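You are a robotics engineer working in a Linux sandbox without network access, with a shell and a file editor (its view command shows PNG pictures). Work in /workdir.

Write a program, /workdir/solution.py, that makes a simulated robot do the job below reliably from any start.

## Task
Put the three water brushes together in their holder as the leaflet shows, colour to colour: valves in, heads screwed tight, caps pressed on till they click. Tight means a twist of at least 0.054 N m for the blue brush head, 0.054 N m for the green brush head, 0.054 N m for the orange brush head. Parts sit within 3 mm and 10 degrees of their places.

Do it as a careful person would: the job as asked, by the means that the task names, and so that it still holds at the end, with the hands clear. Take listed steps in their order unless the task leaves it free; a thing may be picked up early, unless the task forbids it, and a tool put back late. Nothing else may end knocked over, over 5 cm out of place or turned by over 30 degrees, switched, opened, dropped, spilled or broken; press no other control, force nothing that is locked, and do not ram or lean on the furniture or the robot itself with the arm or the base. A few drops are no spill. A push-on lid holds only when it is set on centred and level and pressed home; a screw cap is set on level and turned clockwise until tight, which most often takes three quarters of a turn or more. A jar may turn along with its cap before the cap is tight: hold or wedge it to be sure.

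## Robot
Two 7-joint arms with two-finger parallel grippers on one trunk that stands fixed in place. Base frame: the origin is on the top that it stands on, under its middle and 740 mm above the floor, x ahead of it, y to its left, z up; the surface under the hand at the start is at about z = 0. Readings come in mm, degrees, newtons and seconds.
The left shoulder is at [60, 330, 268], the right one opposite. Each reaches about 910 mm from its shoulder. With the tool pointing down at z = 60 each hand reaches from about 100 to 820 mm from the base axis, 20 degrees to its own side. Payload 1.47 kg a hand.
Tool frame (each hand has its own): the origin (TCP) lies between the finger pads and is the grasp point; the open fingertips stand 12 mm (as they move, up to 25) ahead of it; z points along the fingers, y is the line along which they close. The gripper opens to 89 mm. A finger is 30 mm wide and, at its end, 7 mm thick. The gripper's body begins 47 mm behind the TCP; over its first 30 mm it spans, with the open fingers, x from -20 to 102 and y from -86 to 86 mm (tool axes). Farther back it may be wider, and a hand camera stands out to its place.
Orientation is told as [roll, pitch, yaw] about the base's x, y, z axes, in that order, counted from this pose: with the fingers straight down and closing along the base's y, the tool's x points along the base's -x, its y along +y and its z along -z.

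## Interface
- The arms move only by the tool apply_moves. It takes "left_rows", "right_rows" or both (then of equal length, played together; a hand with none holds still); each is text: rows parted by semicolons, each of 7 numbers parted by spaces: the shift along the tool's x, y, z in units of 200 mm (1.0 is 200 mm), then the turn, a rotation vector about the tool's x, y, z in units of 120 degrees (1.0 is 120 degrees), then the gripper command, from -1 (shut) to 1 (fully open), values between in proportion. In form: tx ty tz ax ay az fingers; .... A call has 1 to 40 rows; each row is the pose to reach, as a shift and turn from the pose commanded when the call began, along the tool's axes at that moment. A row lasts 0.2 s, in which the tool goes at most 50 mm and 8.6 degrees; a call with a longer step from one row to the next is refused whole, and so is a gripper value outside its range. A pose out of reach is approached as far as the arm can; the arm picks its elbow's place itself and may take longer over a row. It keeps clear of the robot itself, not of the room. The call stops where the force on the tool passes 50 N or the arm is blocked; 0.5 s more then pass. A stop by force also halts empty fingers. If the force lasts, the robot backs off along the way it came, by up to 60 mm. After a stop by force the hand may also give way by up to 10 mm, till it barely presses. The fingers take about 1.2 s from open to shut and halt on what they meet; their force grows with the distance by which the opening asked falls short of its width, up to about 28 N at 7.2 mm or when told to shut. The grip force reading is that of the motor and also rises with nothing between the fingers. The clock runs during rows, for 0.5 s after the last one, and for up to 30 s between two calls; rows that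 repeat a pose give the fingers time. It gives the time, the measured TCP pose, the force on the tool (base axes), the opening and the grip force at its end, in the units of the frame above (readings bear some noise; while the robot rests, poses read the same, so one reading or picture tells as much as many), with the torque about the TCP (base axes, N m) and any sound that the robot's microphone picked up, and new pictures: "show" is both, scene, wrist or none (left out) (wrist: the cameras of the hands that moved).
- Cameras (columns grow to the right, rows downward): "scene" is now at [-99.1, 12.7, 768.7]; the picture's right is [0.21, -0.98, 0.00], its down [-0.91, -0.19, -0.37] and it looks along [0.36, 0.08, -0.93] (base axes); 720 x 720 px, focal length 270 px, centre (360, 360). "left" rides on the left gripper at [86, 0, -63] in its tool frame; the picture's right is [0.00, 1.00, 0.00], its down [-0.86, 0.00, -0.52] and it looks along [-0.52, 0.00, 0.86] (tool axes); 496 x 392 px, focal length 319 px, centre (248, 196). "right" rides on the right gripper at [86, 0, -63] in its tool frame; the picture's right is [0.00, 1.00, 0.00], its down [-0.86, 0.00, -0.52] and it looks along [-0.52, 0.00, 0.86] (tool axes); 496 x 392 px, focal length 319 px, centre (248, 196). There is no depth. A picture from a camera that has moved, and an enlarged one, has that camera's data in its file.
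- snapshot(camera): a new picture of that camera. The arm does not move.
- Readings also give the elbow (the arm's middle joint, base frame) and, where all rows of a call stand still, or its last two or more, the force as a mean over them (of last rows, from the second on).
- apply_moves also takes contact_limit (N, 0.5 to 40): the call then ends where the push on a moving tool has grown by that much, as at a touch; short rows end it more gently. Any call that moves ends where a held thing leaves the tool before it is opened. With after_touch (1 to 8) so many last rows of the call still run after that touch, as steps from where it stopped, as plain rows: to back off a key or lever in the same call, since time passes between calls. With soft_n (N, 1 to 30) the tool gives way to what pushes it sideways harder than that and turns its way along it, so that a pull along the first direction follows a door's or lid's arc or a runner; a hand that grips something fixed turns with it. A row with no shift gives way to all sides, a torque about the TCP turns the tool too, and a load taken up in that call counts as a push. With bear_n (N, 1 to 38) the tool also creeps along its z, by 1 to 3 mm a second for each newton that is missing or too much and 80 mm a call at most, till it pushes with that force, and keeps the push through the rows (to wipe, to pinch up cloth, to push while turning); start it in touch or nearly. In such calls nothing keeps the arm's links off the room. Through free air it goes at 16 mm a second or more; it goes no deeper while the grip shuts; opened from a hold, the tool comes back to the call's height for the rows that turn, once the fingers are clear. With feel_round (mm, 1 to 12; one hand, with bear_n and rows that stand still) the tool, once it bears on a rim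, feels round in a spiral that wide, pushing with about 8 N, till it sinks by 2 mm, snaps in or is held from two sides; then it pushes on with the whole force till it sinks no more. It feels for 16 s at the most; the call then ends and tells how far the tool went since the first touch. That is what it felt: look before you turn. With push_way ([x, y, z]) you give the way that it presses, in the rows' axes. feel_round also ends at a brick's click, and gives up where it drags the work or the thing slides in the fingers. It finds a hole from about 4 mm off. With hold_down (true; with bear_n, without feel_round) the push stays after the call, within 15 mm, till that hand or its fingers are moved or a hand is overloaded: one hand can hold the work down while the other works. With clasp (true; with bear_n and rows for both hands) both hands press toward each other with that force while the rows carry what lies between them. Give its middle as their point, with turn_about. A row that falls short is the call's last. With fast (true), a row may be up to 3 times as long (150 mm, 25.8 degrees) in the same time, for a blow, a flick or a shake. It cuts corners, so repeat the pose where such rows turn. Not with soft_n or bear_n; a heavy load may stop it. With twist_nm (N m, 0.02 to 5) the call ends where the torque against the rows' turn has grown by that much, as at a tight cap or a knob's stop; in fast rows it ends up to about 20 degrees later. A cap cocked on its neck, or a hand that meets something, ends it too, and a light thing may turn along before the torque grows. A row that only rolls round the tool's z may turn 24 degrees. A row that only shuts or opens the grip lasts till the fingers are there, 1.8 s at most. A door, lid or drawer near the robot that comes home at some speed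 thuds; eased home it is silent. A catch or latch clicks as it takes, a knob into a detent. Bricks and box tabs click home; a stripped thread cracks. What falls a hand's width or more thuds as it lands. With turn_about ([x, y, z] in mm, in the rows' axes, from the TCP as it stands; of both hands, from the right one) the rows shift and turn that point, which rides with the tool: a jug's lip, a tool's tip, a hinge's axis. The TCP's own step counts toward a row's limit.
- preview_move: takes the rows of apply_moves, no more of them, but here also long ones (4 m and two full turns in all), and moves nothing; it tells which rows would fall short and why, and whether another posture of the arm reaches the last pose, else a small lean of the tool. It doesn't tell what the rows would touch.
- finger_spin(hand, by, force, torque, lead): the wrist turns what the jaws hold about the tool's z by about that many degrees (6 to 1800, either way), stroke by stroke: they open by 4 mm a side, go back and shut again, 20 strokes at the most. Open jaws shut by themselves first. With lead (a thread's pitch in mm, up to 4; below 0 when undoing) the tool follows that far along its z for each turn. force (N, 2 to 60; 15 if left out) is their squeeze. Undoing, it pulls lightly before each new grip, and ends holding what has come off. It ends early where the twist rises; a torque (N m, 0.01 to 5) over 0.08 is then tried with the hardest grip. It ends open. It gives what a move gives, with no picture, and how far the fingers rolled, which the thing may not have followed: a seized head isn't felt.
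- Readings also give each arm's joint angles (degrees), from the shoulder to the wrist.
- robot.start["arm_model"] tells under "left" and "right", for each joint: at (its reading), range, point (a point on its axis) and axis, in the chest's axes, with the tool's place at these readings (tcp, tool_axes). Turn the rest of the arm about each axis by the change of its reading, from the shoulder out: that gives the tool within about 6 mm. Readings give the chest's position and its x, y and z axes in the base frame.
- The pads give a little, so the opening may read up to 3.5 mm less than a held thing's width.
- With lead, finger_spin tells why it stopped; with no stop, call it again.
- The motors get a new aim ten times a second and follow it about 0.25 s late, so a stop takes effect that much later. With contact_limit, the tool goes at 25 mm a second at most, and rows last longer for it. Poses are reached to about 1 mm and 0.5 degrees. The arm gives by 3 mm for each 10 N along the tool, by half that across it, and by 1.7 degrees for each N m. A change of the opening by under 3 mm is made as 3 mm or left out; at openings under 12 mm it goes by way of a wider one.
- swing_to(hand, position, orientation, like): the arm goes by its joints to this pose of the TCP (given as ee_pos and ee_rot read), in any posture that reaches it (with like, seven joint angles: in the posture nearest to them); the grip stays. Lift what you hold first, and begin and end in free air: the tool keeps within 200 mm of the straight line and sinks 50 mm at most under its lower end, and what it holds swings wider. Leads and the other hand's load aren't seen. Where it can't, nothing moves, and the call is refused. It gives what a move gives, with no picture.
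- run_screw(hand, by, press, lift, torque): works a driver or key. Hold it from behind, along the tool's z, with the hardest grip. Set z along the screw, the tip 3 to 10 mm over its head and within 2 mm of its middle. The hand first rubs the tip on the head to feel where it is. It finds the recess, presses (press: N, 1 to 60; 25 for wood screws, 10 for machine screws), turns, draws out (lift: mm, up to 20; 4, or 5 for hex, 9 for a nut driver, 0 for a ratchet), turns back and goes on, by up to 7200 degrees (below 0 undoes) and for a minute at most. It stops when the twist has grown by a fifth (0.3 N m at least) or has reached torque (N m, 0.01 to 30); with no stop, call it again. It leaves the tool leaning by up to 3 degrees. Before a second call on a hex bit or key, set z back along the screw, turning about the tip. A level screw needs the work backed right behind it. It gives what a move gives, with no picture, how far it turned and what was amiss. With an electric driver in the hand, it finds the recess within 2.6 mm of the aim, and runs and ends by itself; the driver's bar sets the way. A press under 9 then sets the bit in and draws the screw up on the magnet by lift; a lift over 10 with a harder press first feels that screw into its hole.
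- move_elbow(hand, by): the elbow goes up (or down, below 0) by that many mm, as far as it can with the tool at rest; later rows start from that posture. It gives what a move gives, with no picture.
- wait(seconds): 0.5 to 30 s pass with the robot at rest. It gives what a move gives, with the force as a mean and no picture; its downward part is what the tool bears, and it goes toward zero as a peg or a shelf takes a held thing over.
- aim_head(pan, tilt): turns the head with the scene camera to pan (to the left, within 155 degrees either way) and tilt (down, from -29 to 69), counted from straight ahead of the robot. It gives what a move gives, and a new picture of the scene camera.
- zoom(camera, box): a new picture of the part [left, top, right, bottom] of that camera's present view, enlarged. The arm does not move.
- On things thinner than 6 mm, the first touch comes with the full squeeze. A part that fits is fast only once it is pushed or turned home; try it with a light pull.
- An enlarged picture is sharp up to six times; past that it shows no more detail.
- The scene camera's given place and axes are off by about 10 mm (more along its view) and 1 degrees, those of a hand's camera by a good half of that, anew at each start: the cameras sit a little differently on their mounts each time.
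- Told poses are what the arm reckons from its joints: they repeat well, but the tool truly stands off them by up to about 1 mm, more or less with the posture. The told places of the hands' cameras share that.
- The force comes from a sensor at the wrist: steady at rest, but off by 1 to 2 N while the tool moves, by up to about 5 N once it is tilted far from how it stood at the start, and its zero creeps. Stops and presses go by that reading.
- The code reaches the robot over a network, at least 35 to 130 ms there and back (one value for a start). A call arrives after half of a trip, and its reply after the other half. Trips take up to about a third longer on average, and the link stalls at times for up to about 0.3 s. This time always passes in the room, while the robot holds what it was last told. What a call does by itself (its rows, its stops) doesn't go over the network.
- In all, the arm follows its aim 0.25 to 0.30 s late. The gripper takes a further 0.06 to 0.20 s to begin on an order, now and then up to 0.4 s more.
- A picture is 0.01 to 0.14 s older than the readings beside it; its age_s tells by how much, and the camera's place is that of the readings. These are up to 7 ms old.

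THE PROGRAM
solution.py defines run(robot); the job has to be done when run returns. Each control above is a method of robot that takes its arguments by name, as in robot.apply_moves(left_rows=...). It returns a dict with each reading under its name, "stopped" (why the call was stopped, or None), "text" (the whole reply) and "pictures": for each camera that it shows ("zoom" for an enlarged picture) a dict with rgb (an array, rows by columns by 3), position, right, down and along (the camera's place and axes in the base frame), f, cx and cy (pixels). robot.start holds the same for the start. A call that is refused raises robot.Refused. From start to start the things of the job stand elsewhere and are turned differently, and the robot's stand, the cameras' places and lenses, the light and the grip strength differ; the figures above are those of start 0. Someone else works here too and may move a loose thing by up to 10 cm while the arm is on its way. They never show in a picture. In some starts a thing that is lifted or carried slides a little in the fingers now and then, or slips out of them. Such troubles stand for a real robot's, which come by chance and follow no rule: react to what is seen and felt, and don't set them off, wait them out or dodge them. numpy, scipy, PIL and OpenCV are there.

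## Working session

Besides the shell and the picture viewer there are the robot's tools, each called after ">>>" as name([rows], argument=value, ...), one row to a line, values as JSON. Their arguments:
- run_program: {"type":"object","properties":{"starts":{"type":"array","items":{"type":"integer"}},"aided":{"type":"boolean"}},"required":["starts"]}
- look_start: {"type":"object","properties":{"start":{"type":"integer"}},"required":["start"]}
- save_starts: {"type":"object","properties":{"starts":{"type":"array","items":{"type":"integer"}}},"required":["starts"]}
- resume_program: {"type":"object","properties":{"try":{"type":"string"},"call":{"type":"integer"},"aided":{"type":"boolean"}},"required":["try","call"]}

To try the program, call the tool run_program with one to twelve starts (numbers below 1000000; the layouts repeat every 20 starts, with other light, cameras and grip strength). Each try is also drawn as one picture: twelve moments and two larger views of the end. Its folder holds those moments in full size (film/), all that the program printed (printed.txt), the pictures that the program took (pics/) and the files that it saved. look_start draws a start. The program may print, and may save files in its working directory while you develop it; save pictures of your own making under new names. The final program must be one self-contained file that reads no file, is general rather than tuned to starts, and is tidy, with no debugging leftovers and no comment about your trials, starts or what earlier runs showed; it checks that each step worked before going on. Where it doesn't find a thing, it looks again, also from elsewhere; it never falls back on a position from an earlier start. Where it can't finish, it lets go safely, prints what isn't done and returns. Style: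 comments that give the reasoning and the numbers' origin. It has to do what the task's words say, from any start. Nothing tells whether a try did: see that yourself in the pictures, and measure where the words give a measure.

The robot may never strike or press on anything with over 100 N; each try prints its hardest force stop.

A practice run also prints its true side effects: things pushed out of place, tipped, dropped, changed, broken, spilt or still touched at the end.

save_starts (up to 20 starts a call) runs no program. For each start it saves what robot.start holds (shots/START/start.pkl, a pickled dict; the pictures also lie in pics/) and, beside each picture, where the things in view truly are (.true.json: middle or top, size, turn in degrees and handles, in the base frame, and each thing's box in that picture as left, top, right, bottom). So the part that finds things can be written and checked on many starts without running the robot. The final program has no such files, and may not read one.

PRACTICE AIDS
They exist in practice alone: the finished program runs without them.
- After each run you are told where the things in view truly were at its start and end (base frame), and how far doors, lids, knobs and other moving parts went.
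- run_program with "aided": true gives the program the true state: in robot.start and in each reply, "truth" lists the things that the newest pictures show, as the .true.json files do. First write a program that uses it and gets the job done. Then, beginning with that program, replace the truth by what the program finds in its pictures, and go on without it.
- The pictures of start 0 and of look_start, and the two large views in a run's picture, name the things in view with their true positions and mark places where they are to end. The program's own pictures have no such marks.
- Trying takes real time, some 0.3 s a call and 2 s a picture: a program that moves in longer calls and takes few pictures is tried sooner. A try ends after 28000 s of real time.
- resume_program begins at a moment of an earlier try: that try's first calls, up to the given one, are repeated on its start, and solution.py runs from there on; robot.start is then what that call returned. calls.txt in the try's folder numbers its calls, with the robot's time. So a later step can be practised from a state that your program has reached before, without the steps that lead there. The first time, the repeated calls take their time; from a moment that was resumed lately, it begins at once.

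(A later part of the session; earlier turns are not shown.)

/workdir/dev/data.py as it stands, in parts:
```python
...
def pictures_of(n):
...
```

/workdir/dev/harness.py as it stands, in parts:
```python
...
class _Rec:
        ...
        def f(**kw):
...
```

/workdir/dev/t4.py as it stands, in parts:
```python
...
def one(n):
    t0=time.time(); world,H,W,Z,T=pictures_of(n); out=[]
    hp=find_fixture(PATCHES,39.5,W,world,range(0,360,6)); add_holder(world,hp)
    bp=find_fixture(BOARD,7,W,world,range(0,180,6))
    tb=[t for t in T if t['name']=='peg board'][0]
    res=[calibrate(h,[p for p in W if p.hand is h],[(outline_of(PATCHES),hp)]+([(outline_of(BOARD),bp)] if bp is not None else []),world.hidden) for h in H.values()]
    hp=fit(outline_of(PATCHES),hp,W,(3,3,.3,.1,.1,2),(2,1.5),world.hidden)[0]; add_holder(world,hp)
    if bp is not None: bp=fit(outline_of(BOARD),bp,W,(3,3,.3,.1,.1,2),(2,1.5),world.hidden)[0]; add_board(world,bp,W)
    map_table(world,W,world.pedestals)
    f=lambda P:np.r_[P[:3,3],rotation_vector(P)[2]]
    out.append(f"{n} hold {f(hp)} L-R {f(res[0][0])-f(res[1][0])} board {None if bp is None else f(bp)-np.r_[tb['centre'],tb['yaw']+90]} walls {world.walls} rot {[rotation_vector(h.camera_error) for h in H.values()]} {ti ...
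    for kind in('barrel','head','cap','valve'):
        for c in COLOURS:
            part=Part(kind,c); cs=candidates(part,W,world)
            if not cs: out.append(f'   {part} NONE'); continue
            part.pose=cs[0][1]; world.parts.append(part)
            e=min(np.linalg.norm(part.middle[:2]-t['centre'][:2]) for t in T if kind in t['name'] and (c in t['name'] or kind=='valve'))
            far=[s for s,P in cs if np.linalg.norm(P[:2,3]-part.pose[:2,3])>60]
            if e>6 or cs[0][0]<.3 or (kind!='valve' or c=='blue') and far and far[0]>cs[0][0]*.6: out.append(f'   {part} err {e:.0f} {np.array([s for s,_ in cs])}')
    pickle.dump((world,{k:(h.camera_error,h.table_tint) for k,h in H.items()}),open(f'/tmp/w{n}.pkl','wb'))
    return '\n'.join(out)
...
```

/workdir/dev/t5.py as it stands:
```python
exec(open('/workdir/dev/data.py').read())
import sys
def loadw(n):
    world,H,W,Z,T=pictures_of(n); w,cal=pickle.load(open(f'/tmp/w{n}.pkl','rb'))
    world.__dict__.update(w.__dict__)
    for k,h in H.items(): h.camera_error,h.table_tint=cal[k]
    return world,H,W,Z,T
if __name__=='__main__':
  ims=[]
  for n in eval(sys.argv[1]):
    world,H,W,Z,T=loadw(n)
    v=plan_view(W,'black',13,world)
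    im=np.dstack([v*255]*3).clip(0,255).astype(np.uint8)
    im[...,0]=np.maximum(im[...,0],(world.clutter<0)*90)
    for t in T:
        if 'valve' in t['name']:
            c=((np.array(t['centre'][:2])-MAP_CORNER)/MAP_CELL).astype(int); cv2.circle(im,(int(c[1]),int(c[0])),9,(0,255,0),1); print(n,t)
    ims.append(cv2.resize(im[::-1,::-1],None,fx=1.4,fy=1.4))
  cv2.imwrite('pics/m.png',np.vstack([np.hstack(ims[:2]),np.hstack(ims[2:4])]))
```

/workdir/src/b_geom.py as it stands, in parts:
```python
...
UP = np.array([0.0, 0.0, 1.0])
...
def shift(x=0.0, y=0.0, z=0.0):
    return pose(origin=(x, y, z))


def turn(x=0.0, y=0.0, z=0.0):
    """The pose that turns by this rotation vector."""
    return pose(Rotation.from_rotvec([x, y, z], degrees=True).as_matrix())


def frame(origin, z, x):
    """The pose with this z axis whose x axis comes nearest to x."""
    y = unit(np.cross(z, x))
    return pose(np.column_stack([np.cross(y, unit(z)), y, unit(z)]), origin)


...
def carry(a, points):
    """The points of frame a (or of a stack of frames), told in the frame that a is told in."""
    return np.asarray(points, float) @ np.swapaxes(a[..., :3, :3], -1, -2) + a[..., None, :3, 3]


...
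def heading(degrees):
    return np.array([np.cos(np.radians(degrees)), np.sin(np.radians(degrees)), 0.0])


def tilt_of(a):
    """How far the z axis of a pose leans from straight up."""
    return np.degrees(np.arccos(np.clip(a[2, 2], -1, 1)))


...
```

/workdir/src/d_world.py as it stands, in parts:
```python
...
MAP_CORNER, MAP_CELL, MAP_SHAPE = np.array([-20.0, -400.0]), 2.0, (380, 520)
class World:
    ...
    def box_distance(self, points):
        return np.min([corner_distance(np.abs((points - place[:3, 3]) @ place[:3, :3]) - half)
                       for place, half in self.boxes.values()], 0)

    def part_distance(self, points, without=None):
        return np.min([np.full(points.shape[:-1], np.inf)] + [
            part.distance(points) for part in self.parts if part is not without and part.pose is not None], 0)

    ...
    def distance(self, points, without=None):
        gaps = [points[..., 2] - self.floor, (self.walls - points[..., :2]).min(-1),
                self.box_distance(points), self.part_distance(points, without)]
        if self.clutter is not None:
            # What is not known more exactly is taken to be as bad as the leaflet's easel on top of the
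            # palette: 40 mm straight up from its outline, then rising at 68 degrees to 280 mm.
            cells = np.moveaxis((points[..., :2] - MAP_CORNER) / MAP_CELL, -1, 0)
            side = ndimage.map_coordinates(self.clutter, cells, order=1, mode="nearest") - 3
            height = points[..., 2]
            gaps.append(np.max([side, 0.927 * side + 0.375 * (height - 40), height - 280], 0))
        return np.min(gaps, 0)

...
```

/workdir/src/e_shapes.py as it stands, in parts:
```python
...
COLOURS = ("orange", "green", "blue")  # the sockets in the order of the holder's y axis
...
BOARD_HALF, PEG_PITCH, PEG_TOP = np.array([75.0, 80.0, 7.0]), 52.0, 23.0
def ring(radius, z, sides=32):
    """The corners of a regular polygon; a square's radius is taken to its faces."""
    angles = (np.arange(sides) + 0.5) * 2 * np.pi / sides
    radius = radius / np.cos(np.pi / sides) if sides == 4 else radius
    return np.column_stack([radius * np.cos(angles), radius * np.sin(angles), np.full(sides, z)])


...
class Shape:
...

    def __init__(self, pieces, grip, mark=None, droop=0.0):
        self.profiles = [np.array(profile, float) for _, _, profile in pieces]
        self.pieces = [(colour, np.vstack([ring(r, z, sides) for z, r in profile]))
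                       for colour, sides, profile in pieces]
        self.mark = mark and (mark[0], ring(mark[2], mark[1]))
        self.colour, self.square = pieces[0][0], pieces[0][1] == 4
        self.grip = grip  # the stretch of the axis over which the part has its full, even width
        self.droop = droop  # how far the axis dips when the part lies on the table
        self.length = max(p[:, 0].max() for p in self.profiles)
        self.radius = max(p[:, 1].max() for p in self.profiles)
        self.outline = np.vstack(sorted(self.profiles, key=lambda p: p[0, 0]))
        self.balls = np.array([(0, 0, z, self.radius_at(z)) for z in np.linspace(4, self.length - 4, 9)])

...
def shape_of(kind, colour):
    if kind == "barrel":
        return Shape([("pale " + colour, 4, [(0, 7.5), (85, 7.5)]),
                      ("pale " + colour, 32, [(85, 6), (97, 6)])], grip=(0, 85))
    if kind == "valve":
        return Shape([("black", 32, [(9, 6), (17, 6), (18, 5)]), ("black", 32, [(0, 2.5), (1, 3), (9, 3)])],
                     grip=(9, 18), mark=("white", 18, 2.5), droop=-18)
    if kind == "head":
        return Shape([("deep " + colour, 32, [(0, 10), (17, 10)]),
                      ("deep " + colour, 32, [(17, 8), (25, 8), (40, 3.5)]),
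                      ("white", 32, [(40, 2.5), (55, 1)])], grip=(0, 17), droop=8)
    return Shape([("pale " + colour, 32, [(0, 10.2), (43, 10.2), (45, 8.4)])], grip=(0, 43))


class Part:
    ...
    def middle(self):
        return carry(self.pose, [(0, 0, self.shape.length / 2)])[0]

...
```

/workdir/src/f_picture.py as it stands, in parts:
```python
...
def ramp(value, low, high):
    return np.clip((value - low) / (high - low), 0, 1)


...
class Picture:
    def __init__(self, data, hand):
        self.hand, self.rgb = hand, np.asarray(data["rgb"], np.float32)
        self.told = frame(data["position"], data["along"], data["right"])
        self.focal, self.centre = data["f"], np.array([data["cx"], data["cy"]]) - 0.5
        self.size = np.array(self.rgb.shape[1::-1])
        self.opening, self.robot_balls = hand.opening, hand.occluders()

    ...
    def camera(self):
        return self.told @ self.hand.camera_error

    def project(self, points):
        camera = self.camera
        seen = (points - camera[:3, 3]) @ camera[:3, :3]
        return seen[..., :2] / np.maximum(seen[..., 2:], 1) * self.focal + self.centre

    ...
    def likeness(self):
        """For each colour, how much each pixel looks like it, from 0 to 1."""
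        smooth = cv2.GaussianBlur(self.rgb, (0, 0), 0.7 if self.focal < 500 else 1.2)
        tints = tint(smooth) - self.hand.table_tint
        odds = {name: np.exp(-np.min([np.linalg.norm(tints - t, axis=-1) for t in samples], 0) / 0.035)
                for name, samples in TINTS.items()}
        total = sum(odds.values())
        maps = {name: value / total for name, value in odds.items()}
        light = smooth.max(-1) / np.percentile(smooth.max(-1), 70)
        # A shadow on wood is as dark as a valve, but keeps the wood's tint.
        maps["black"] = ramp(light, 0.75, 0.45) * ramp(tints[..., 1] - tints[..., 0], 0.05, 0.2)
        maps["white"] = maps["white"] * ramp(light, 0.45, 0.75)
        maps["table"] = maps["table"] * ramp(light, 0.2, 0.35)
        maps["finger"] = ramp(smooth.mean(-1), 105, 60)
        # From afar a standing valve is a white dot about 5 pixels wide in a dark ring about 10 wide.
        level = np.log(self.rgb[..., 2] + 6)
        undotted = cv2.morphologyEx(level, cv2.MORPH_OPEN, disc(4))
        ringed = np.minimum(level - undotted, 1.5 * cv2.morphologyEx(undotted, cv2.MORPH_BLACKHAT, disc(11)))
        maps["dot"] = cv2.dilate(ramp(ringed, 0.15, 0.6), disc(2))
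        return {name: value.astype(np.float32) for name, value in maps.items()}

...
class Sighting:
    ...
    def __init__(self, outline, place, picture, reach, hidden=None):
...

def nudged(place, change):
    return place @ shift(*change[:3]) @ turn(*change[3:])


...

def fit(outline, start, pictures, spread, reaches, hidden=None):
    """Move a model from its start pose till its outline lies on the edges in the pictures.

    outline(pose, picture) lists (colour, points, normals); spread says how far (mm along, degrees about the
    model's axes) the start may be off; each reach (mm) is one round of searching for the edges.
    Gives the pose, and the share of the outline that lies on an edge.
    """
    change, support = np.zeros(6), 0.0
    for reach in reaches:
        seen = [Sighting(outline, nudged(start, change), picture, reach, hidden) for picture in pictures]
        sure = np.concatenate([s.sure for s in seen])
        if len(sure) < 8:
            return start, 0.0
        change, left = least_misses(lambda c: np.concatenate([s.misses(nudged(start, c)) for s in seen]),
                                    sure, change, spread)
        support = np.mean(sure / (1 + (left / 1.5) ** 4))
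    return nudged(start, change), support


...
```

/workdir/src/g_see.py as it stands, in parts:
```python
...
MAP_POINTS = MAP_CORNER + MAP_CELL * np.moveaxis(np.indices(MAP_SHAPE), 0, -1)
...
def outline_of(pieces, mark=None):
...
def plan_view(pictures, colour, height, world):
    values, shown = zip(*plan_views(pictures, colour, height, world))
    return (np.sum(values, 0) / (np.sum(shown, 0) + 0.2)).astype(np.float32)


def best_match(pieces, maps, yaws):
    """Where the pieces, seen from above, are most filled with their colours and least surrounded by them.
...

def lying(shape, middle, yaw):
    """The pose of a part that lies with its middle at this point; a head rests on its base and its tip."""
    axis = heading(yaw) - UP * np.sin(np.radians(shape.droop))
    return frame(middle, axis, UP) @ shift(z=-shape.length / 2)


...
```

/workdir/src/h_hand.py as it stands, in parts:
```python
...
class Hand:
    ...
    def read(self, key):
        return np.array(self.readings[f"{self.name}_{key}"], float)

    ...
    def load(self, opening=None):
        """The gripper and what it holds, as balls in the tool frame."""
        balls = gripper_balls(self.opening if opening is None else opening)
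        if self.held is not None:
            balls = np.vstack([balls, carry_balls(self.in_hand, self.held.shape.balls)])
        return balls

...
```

View /workdir/pics/m.png

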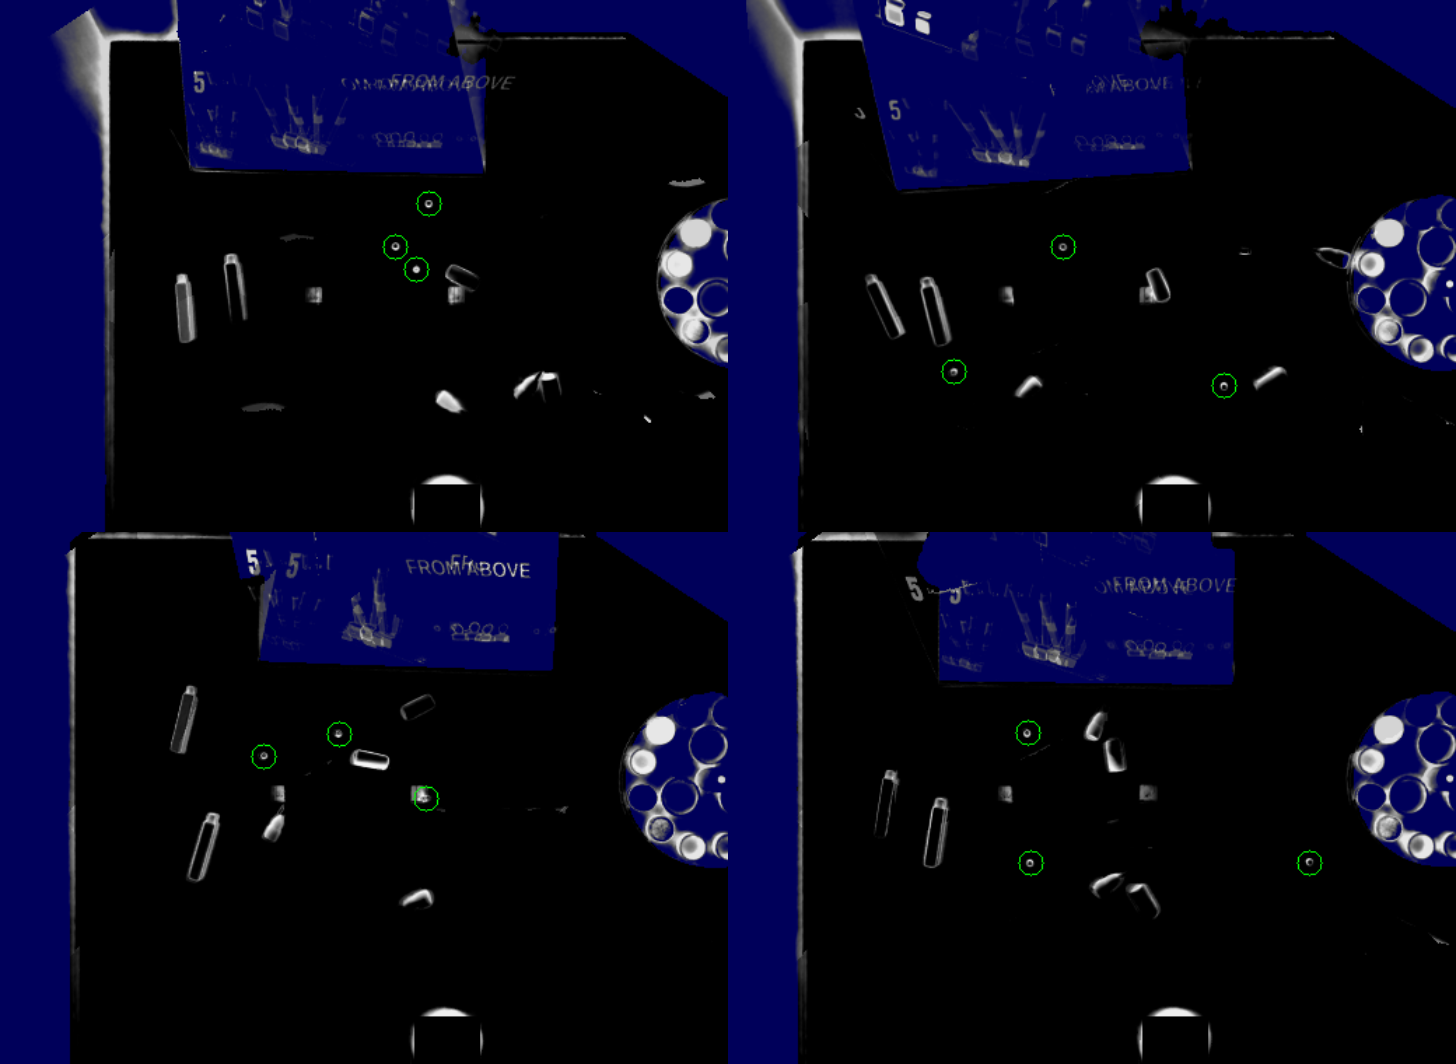

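```bash
cd /workdir; cat > dev/t9.py <<'E'
exec(open('/workdir/dev/t5.py').read().split("if __name__")[0])
ims=[]
for n,k in ((2,5),(2,7),(9,3),(0,5),(12,7),(12,3)):
    world,H,W,Z,T=loadw(n); p=W[k]
    c=p.project(np.array([[10,0,45.]]))[0]; S=4
    im=cv2.resize(cv2.getRectSubPix(p.rgb,(120,120),tuple(c.tolist())),None,fx=S,fy=S,interpolation=cv2.INTER_CUBIC); im=(255*(im.clip(0,255)/255)**.7).astype(np.uint8)
    for r,z,col in((62,0,(255,0,0)),(62,15,(0,255,0)),(48,75,(0,255,255))):
        u=(p.project(ring(r,z,48))-c+60)*S
        for a in u: cv2.circle(im,(int(a[0]),int(a[1])),1,col,-1)
    ims.append(im)
cv2.imwrite('pics/m.png',np.vstack([np.hstack(ims[:3]),np.hstack(ims[3:])])[...,::-1])
E
python dev/t9.py
```

```text
(no output)
```

View /workdir/pics/m.png

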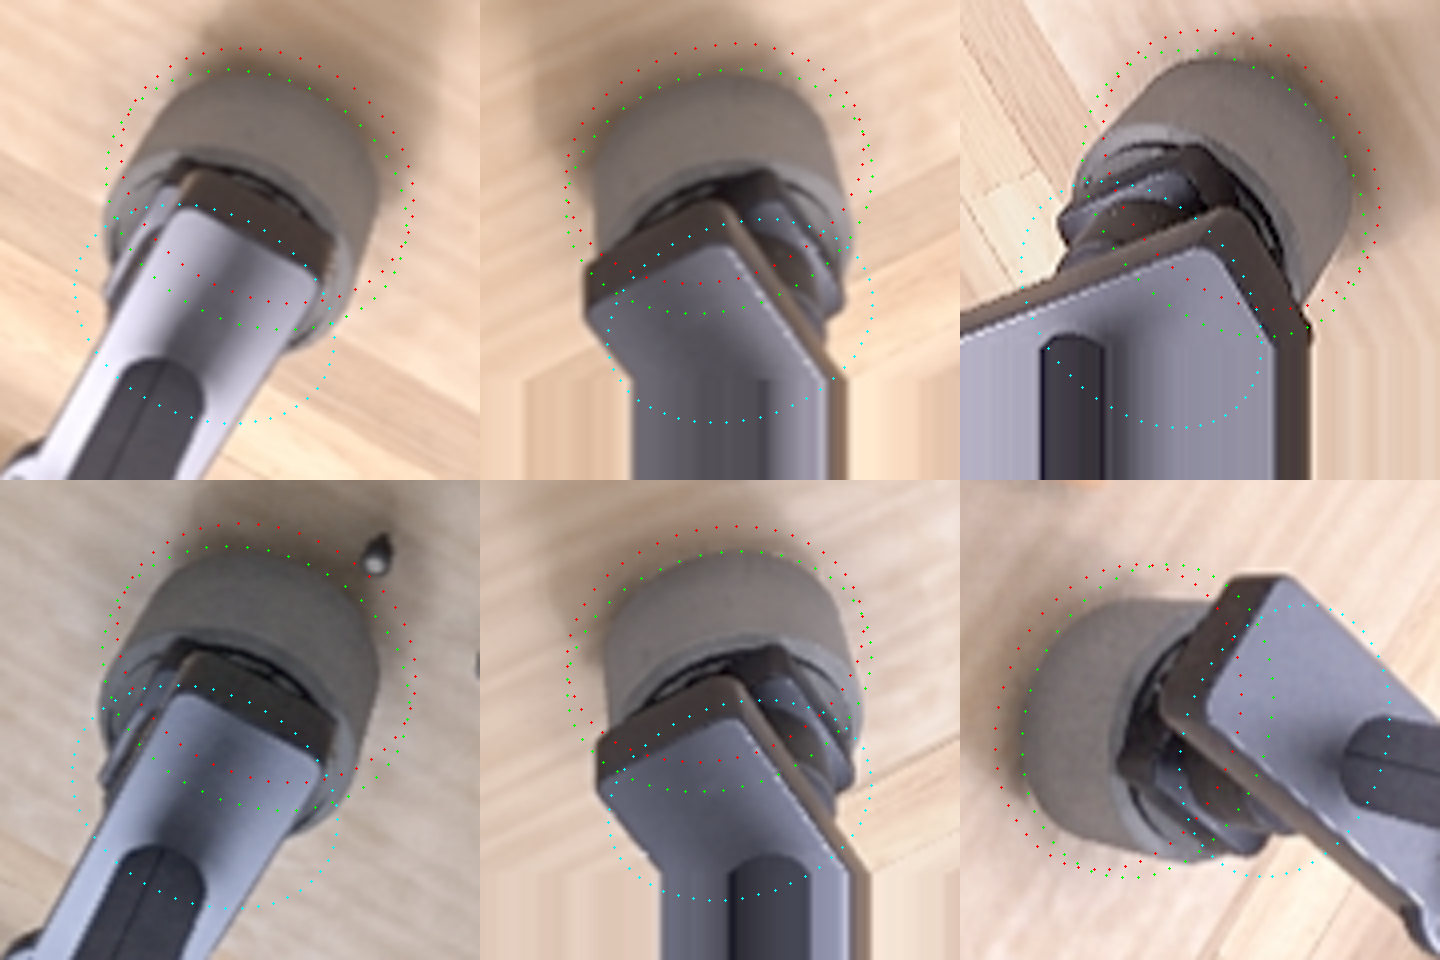

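```bash
cd /workdir; python - <<'E'
s=open('src/f_picture.py').read()
s=s.replace('''        maps["black"] = ramp(light, 0.75, 0.45) * ramp(tints[..., 1] - tints[..., 0], 0.05, 0.2)
''','''        coolness = tints[..., 1] - tints[..., 0]
        maps["black"] = ramp(light, 0.75, 0.45) * ramp(coolness, 0.05, 0.2) * (maps["white"] + maps["table"]) ** 0.3
''')
s=s.replace('''def nudged(place, change):
    return place @ shift(*change[:3]) @ turn(*change[3:])
''','''def varied(place, change, pivot=0.0):
    """A pose shifted along its own axes and turned about a point on its z axis."""
    return place @ shift(*change[:3]) @ shift(z=pivot) @ turn(*change[3:]) @ shift(z=-pivot)
''')
s=s.replace('nudged(start, change)','varied(start, change, pivot)').replace('nudged(start, c)','varied(start, c, pivot)').replace('nudged(','varied(')
s=s.replace('def fit(outline, start, pictures, spread, reaches, hidden=None):','def fit(outline, start, pictures, spread, reaches, hidden=None, pivot=0.0):')
open('src/f_picture.py','w').write(s)
s=open('src/g_see.py').read()
s=s[:s.index('def lying(')]+'''def resting_poses(shape, foot, yaws):
    """How a part may rest over this point of the ground: lying (a head on its base and tip), or standing."""
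    axes = [heading(yaw) - UP * np.sin(np.radians(shape.droop)) for yaw in yaws]
    lying = [frame(foot + UP * shape.rest_height, axis, UP) for axis in axes]
    standing = [frame(foot + UP * shape.length / 2, way * UP, heading(yaws[0])) for way in shape.stands]
    return [place @ shift(z=-shape.length / 2) for place in lying + standing]


def candidates(part, pictures, world):
    """Where the wide pictures show something of the part's colour and size: (score, foot, yaw), best first."""
    shape, found = part.shape, []
    lying = resting_poses(shape, np.zeros(3), [0])[0]
    cues = [([(colour, carry(lying, corners)) for colour, corners in shape.pieces], shape.radius, 1.0)]
    if shape.mark:  # dark specks are many, so the white dot counts for more
        cues = [([("dot", ring(4, 0))], shape.length, 1.0), (cues[0][0], shape.radius, 0.5)]
    for (pieces, height, weight), ground in itertools.product(cues, (0, 2 * BOARD_HALF[2])):
        points = np.dstack([MAP_POINTS, np.full(MAP_SHAPE, ground + 7.0)])
        free = world.distance(points, without=part) > 1
        if ground:
            free &= world.box_distance(points - ground * UP) < 10
        view = plan_view(pictures, pieces[0][0], ground + height, world) * (free | (world.clutter > 2) & (ground > 0))
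        score, yaw = best_match(pieces, {pieces[0][0]: view}, range(0, 360, 10))
        score *= weight * free
        for _ in range(4):
            cell = np.unravel_index(score.argmax(), MAP_SHAPE)
            found.append((score[cell], np.r_[MAP_POINTS[cell], ground], yaw[cell]))
            score[np.linalg.norm(MAP_POINTS - MAP_POINTS[cell], axis=-1) < 5 + shape.length / 3] = 0
    return sorted((entry for entry in found if entry[0] > 0.08), key=lambda entry: -entry[0])


def fit_part(part, start, pictures, hidden, spread, reaches):
    """Fit a part that may be off by spread = (mm, degrees); a round one's roll about its axis is left alone."""
    shape, (move, lean) = part.shape, spread
    return fit(outline_of(shape.pieces, shape.mark), start, pictures,
               (move, move, move, lean, lean, lean / 3 if shape.square else 1e-3), reaches, hidden, shape.length / 2)


def best_pose(part, foot, yaw, pictures, world):
    """Try every way in which the part may rest there: the pose that fits best, and its support."""
    yaws = yaw + np.arange(0, 360, 45 if part.kind == "valve" else 180)
    fits = [fit_part(part, start, pictures, world.hidden, (4, 10), (6, 4, 2.5, 1.5, 1))
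            for start in resting_poses(part.shape, foot, yaws)]
    return fits
'''
open('src/g_see.py','w').write(s)
s=open('src/e_shapes.py').read()
s=s.replace("def __init__(self, pieces, grip, mark=None, droop=0.0):","def __init__(self, pieces, grip, stands, mark=None, droop=0.0):")
s=s.replace("        self.droop = droop ","        self.stands = stands  # the ways up in which it can stand\n        self.droop = droop ")
s=s.replace("        self.outline = ","        self.rest_height = self.radius - self.length / 2 * np.sin(np.radians(droop))  # of its middle, lying\n        self.outline = ")
s=s.replace("grip=(0, 85))","grip=(0, 85), stands=(1,))").replace("mark=(\"white\", 18, 2.5), droop=-18)","stands=(1, -1), mark=(\"white\", 18, 3.2))").replace("grip=(0, 17), droop=8","grip=(0, 17), stands=(1,), droop=8").replace("grip=(0, 43))","grip=(0, 43), stands=(1, -1))")
open('src/e_shapes.py','w').write(s)
s=open('src/d_world.py').read()
s=s.replace("self.box_distance(points), self.part_distance(points, without)]","self.box_distance(points), self.part_distance(points, without)]")
open('src/d_world.py','w').write(s)
E
cat >> dev/data.py <<'E'
def loadw(n):
    world,H,W,Z,T=pictures_of(n); w,cal=pickle.load(open(f'/tmp/w{n}.pkl','rb'))
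    world.__dict__.update(w.__dict__); world.parts=[]
    for k,h in H.items(): h.camera_error,h.table_tint=cal[k]
    return world,H,W,Z,T
def overlay(p,shape,P,size=240,r=None,col=(255,0,255)):
    c=p.project(carry(P,[(0,0,shape.length/2)]))[0]; r=r or (shape.length/2+8)*p.focal/np.linalg.norm(P[:3,3]-p.camera[:3,3]); S=size/2/r
    im=cv2.warpAffine(p.rgb,np.array([[S,0,size/2-S*c[0]],[0,S,size/2-S*c[1]]]),(size,size),flags=cv2.INTER_CUBIC).clip(0,255).astype(np.uint8)
    for _,pts,_ in outline_of(shape.pieces,shape.mark)(P,p):
        for a in (p.project(carry(P,pts))-c)*S+size/2: cv2.circle(im,(int(round(a[0])),int(round(a[1]))),0,col,-1)
    return im
def sheet(ims,cols,path='/workdir/pics/m.png'):
    ims=ims+[ims[0]*0]*(-len(ims)%cols)
    cv2.imwrite(path,np.vstack([np.hstack(ims[i:i+cols]) for i in range(0,len(ims),cols)])[...,::-1])
E
cat > dev/t10.py <<'E'
exec(open('/workdir/dev/data.py').read())
import sys,time
def one(n):
    world,H,W,Z,T=loadw(n); out=[]; ims=[]; t0=time.time(); keep=[]
    for kind in('barrel','head','cap','valve'):
        for c in COLOURS:
            part=Part(kind,c); cs=candidates(part,W,world)
            s,foot,yaw=cs[0]
            fw=best_pose(part,foot,yaw,W,world); k=np.argmax([f[1] for f in fw]); part.pose=fw[k][0]
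            z=[p for p in Z if np.abs(p.project(part.middle[None])[0]-p.size/2).max()<90]
            fz=best_pose(part,foot,yaw,z,world) if z else fw; kz=np.argmax([f[1] for f in fz]); m=part.middle; part.pose=fz[kz][0]
            world.parts.append(part); keep.append([Z.index(p) for p in z])
            t=min((t for t in T if kind in t['name'] and (c in t['name'] or kind=='valve')),key=lambda t:np.linalg.norm(part.middle-t['centre']))
            out.append(f"{n} {kind[:4]} {c[0]} {s:.2f} w{k} {np.sort([f[1] for f in fw])[::-1][:3]} z{kz}({len(z)}) {np.sort([f[1] for f in fz])[::-1][:3]} errw {(m-t['centre']).round(0)} errz {(part.middle-t['centre']).round(0)} tilt {tilt_of(part.pose):.0f} z {part.middle[2]:.0f}")
            ims.append(overlay(z[0] if z else W[0],part.shape,part.pose))
    pickle.dump(([(p.kind,p.colour,p.pose) for p in world.parts],keep),open(f'/tmp/p{n}.pkl','wb'))
    return '\n'.join(out)+f' {time.time()-t0:.0f}s',ims
from multiprocessing import Pool
cv2.setNumThreads(1); ims=[]
for r,i in Pool(2).imap(one,eval(sys.argv[1])): print(r,flush=True); ims+=i
sheet(ims[:36],6)
E
python dev/t10.py "[0,1]"
```

```text
0 barr o 0.76 w0 [0.43 0.41 0.15] z0(2) [0.66 0.48 0.24] errw [-0.  0.  0.] errz [ 1.  0. -6.] tilt 89 z 2
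0 barr g 0.77 w0 [0.57 0.53 0.27] z0(1) [0.9  0.72 0.43] errw [-1.  0. -3.] errz [-1.  1. -3.] tilt 86 z 5
0 barr b 0.68 w1 [0.5  0.44 0.14] z1(3) [0.36 0.36 0.16] errw [1. 1. 1.] errz [-0.  0.  2.] tilt 88 z 10
0 head o 0.81 w0 [0.63 0.3  0.11] z0(1) [0.58 0.24 0.13] errw [-0.  1. -0.] errz [-0.  2.  2.] tilt 95 z 10
0 head g 0.65 w0 [0.77 0.43 0.24] z0(1) [0.74 0.23 0.14] errw [-2.  1. -1.] errz [-0.  1. -1.] tilt 99 z 21
0 head b 0.68 w0 [0.66 0.4  0.12] z0(2) [0.48 0.14 0.13] errw [-1.  1.  1.] errz [-2.  1. -0.] tilt 106 z 8
0 cap o 0.65 w1 [0.6  0.4  0.26] z1(2) [0.6  0.42 0.26] errw [ 2. -0. -1.] errz [-1. -1. -5.] tilt 92 z 5
0 cap g 0.82 w0 [0.78 0.76 0.37] z1(3) [0.48 0.43 0.22] errw [-0. -0. -0.] errz [-1.  1. -1.] tilt 92 z 9
0 cap b 0.69 w0 [0.72 0.71 0.3 ] z1(2) [0.6  0.6  0.35] errw [ 0.  0. -1.] errz [-1.  1. -5.] tilt 85 z 5
0 valv o 0.90 w8 [0.78 0.7  0.4 ] z9(3) [0.57 0.5  0.26] errw [0. 1. 1.] errz [-0.  1.  7.] tilt 175 z 16
0 valv g 0.76 w8 [0.38 0.31 0.27] z8(2) [0.74 0.7  0.56] errw [-0.  1.  1.] errz [-1.  1. -1.] tilt 3 z 8
0 valv b 0.73 w8 [0.57 0.3  0.29] z8(3) [0.48 0.44 0.26] errw [-0.  1.  1.] errz [-0.  2.  0.] tilt 2 z 9 65s
1 barr o 0.78 w0 [0.77 0.64 0.19] z0(3) [0.55 0.45 0.18] errw [ 0. -1. -3.] errz [ 0. -1. -2.] tilt 90 z 6
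1 barr g 0.81 w0 [0.83 0.64 0.33] z0(2) [0.75 0.6  0.16] errw [-0. -1. -2.] errz [-1.  0. -5.] tilt 90 z 3
1 barr b 0.79 w0 [0.69 0.53 0.2 ] z0(2) [0.67 0.55 0.2 ] errw [ 0. -1. -2.] errz [ 1. -0. -5.] tilt 90 z 3
1 head o 0.80 w0 [0.73 0.4  0.14] z0(2) [0.63 0.28 0.15] errw [-0. -1. -1.] errz [ 0. -1. -2.] tilt 99 z 6
1 head g 0.68 w0 [0.67 0.16 0.13] z0(3) [0.51 0.11 0.1 ] errw [-1. -1. -1.] errz [-1. -0. -1.] tilt 98 z 7
1 head b 0.74 w0 [0.73 0.23 0.19] z0(2) [0.56 0.14 0.12] errw [-1. -1. -2.] errz [-1. -1. -2.] tilt 85 z 10
1 cap o 0.74 w0 [0.74 0.71 0.45] z0(3) [0.52 0.48 0.18] errw [ 0. -1. -2.] errz [-0. -0. -1.] tilt 90 z 9
1 cap g 0.78 w0 [0.95 0.79 0.5 ] z0(3) [0.77 0.62 0.23] errw [ 0. -0. -2.] errz [ 1. -0. -2.] tilt 68 z 16
1 cap b 0.73 w0 [0.85 0.74 0.55] z0(2) [0.7  0.68 0.26] errw [-1. -0. -1.] errz [-1. -1. -3.] tilt 95 z 7
1 valv o 0.90 w8 [0.93 0.92 0.48] z9(2) [0.76 0.69 0.3 ] errw [ 0.  0. -1.] errz [ 0. -0.  8.] tilt 174 z 17
1 valv g 0.89 w8 [0.95 0.91 0.47] z9(2) [0.74 0.68 0.3 ] errw [ 0. -0. -1.] errz [-0. -0.  7.] tilt 178 z 16
1 valv b 0.84 w9 [0.48 0.43 0.28] z9(3) [0.49 0.45 0.22] errw [-0. -0. -1.] errz [ 0. -1.  6.] tilt 176 z 15 68s
```

View /workdir/pics/m.png

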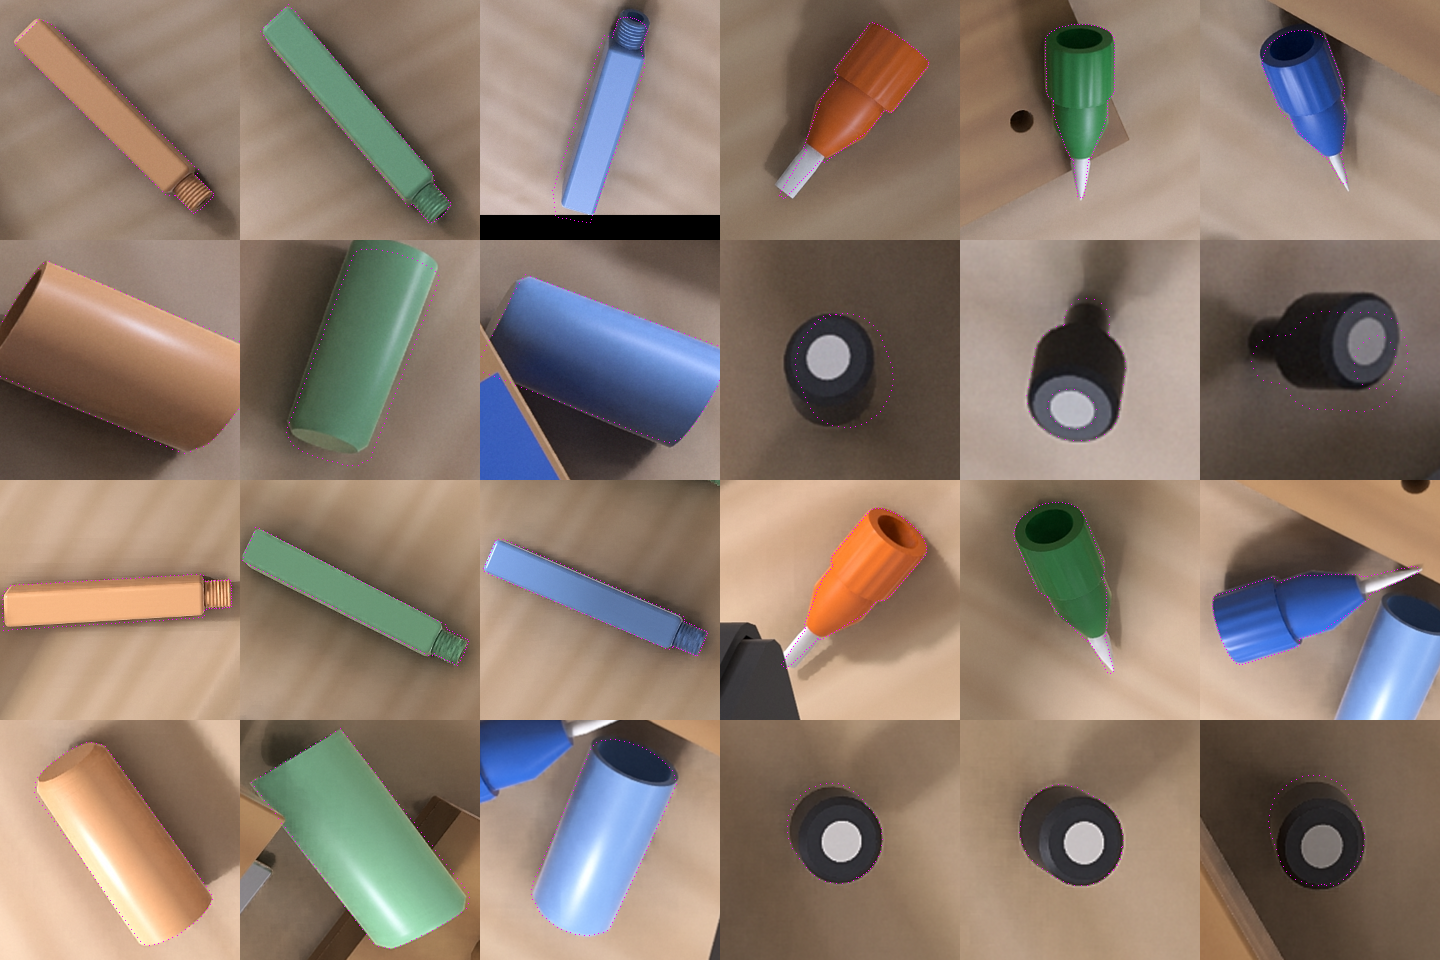

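```bash
cd /workdir; ls runs; ls runs/007*/pics | head -50; ls runs/008*/pics runs/011*/pics
```

```text
002_start1
003_start17
004_start17
005_start17
006_start17
007_start17
008_start17
009_start17
010_start17
011_start17
012_start0
013_start0
013_start1
013_start2
013_start3
013_start4
013_start5
013_start6
013_start7
013_start8
013_start9
014_start10
014_start11
014_start12
014_start13
014_start14
014_start15
014_start16
014_start17
014_start18
014_start19
096_right.json
096_right.png
110_right.json
110_right.png
113_zoom.json
113_zoom.png
122_right.json
122_right.png
124_zoom.json
124_zoom.png
137_right.json
137_right.png
139_zoom.json
139_zoom.png
148_right.json
148_right.png
151_zoom.json
151_zoom.png
164_right.json
164_right.png
173_right.json
173_right.png
runs/008_start17/pics:
185_right.json
185_right.png
193_right.json
193_right.png
195_zoom.json
195_zoom.png
203_zoom.json
203_zoom.png
208_zoom.json
208_zoom.png
212_zoom.json
212_zoom.png
216_zoom.json
216_zoom.png
219_zoom.json
219_zoom.png
223_zoom.json
223_zoom.png
232_right.json
232_right.png
240_right.json
240_right.png
242_zoom.json
242_zoom.png
249_zoom.json
249_zoom.png
254_zoom.json
254_zoom.png
258_zoom.json
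258_zoom.png
262_zoom.json
262_zoom.png
266_zoom.json
266_zoom.png
270_zoom.json
270_zoom.png

runs/011_start17/pics:
231_zoom.json
231_zoom.png
235_left.json
235_left.png
238_left.json
238_left.png
242_left.json
242_left.png
246_left.json
246_left.png
250_left.json
250_left.png
253_zoom.json
253_zoom.png
256_left.json
256_left.png
259_left.json
259_left.png
261_zoom.json
261_zoom.png
264_zoom.json
264_zoom.png
271_zoom.json
271_zoom.png
274_zoom.json
274_zoom.png
277_zoom.json
277_zoom.png
280_zoom.json
280_zoom.png
283_zoom.json
283_zoom.png
287_zoom.json
287_zoom.png
290_zoom.json
290_zoom.png
293_zoom.json
293_zoom.png
296_zoom.json
296_zoom.png
```

```bash
cd /workdir; python - <<'E'
import cv2,numpy as np
f=['007_start17/pics/113_zoom','007_start17/pics/139_zoom','008_start17/pics/195_zoom','008_start17/pics/212_zoom','011_start17/pics/253_zoom','011_start17/pics/261_zoom']
ims=[cv2.imread(f'runs/{x}.png') for x in f]; print([i.shape for i in ims])
ims=[cv2.resize(i,(496,496*i.shape[0]//i.shape[1])) for i in ims]; h=max(i.shape[0] for i in ims)
ims=[np.vstack([i,np.zeros((h-i.shape[0],496,3),np.uint8)]) for i in ims]
cv2.imwrite('pics/m.png',np.vstack([np.hstack(ims[:3]),np.hstack(ims[3:])]))
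E
```

```text
[(392, 496, 3), (392, 496, 3), (392, 496, 3), (392, 496, 3), (392, 496, 3), (392, 496, 3)]
```

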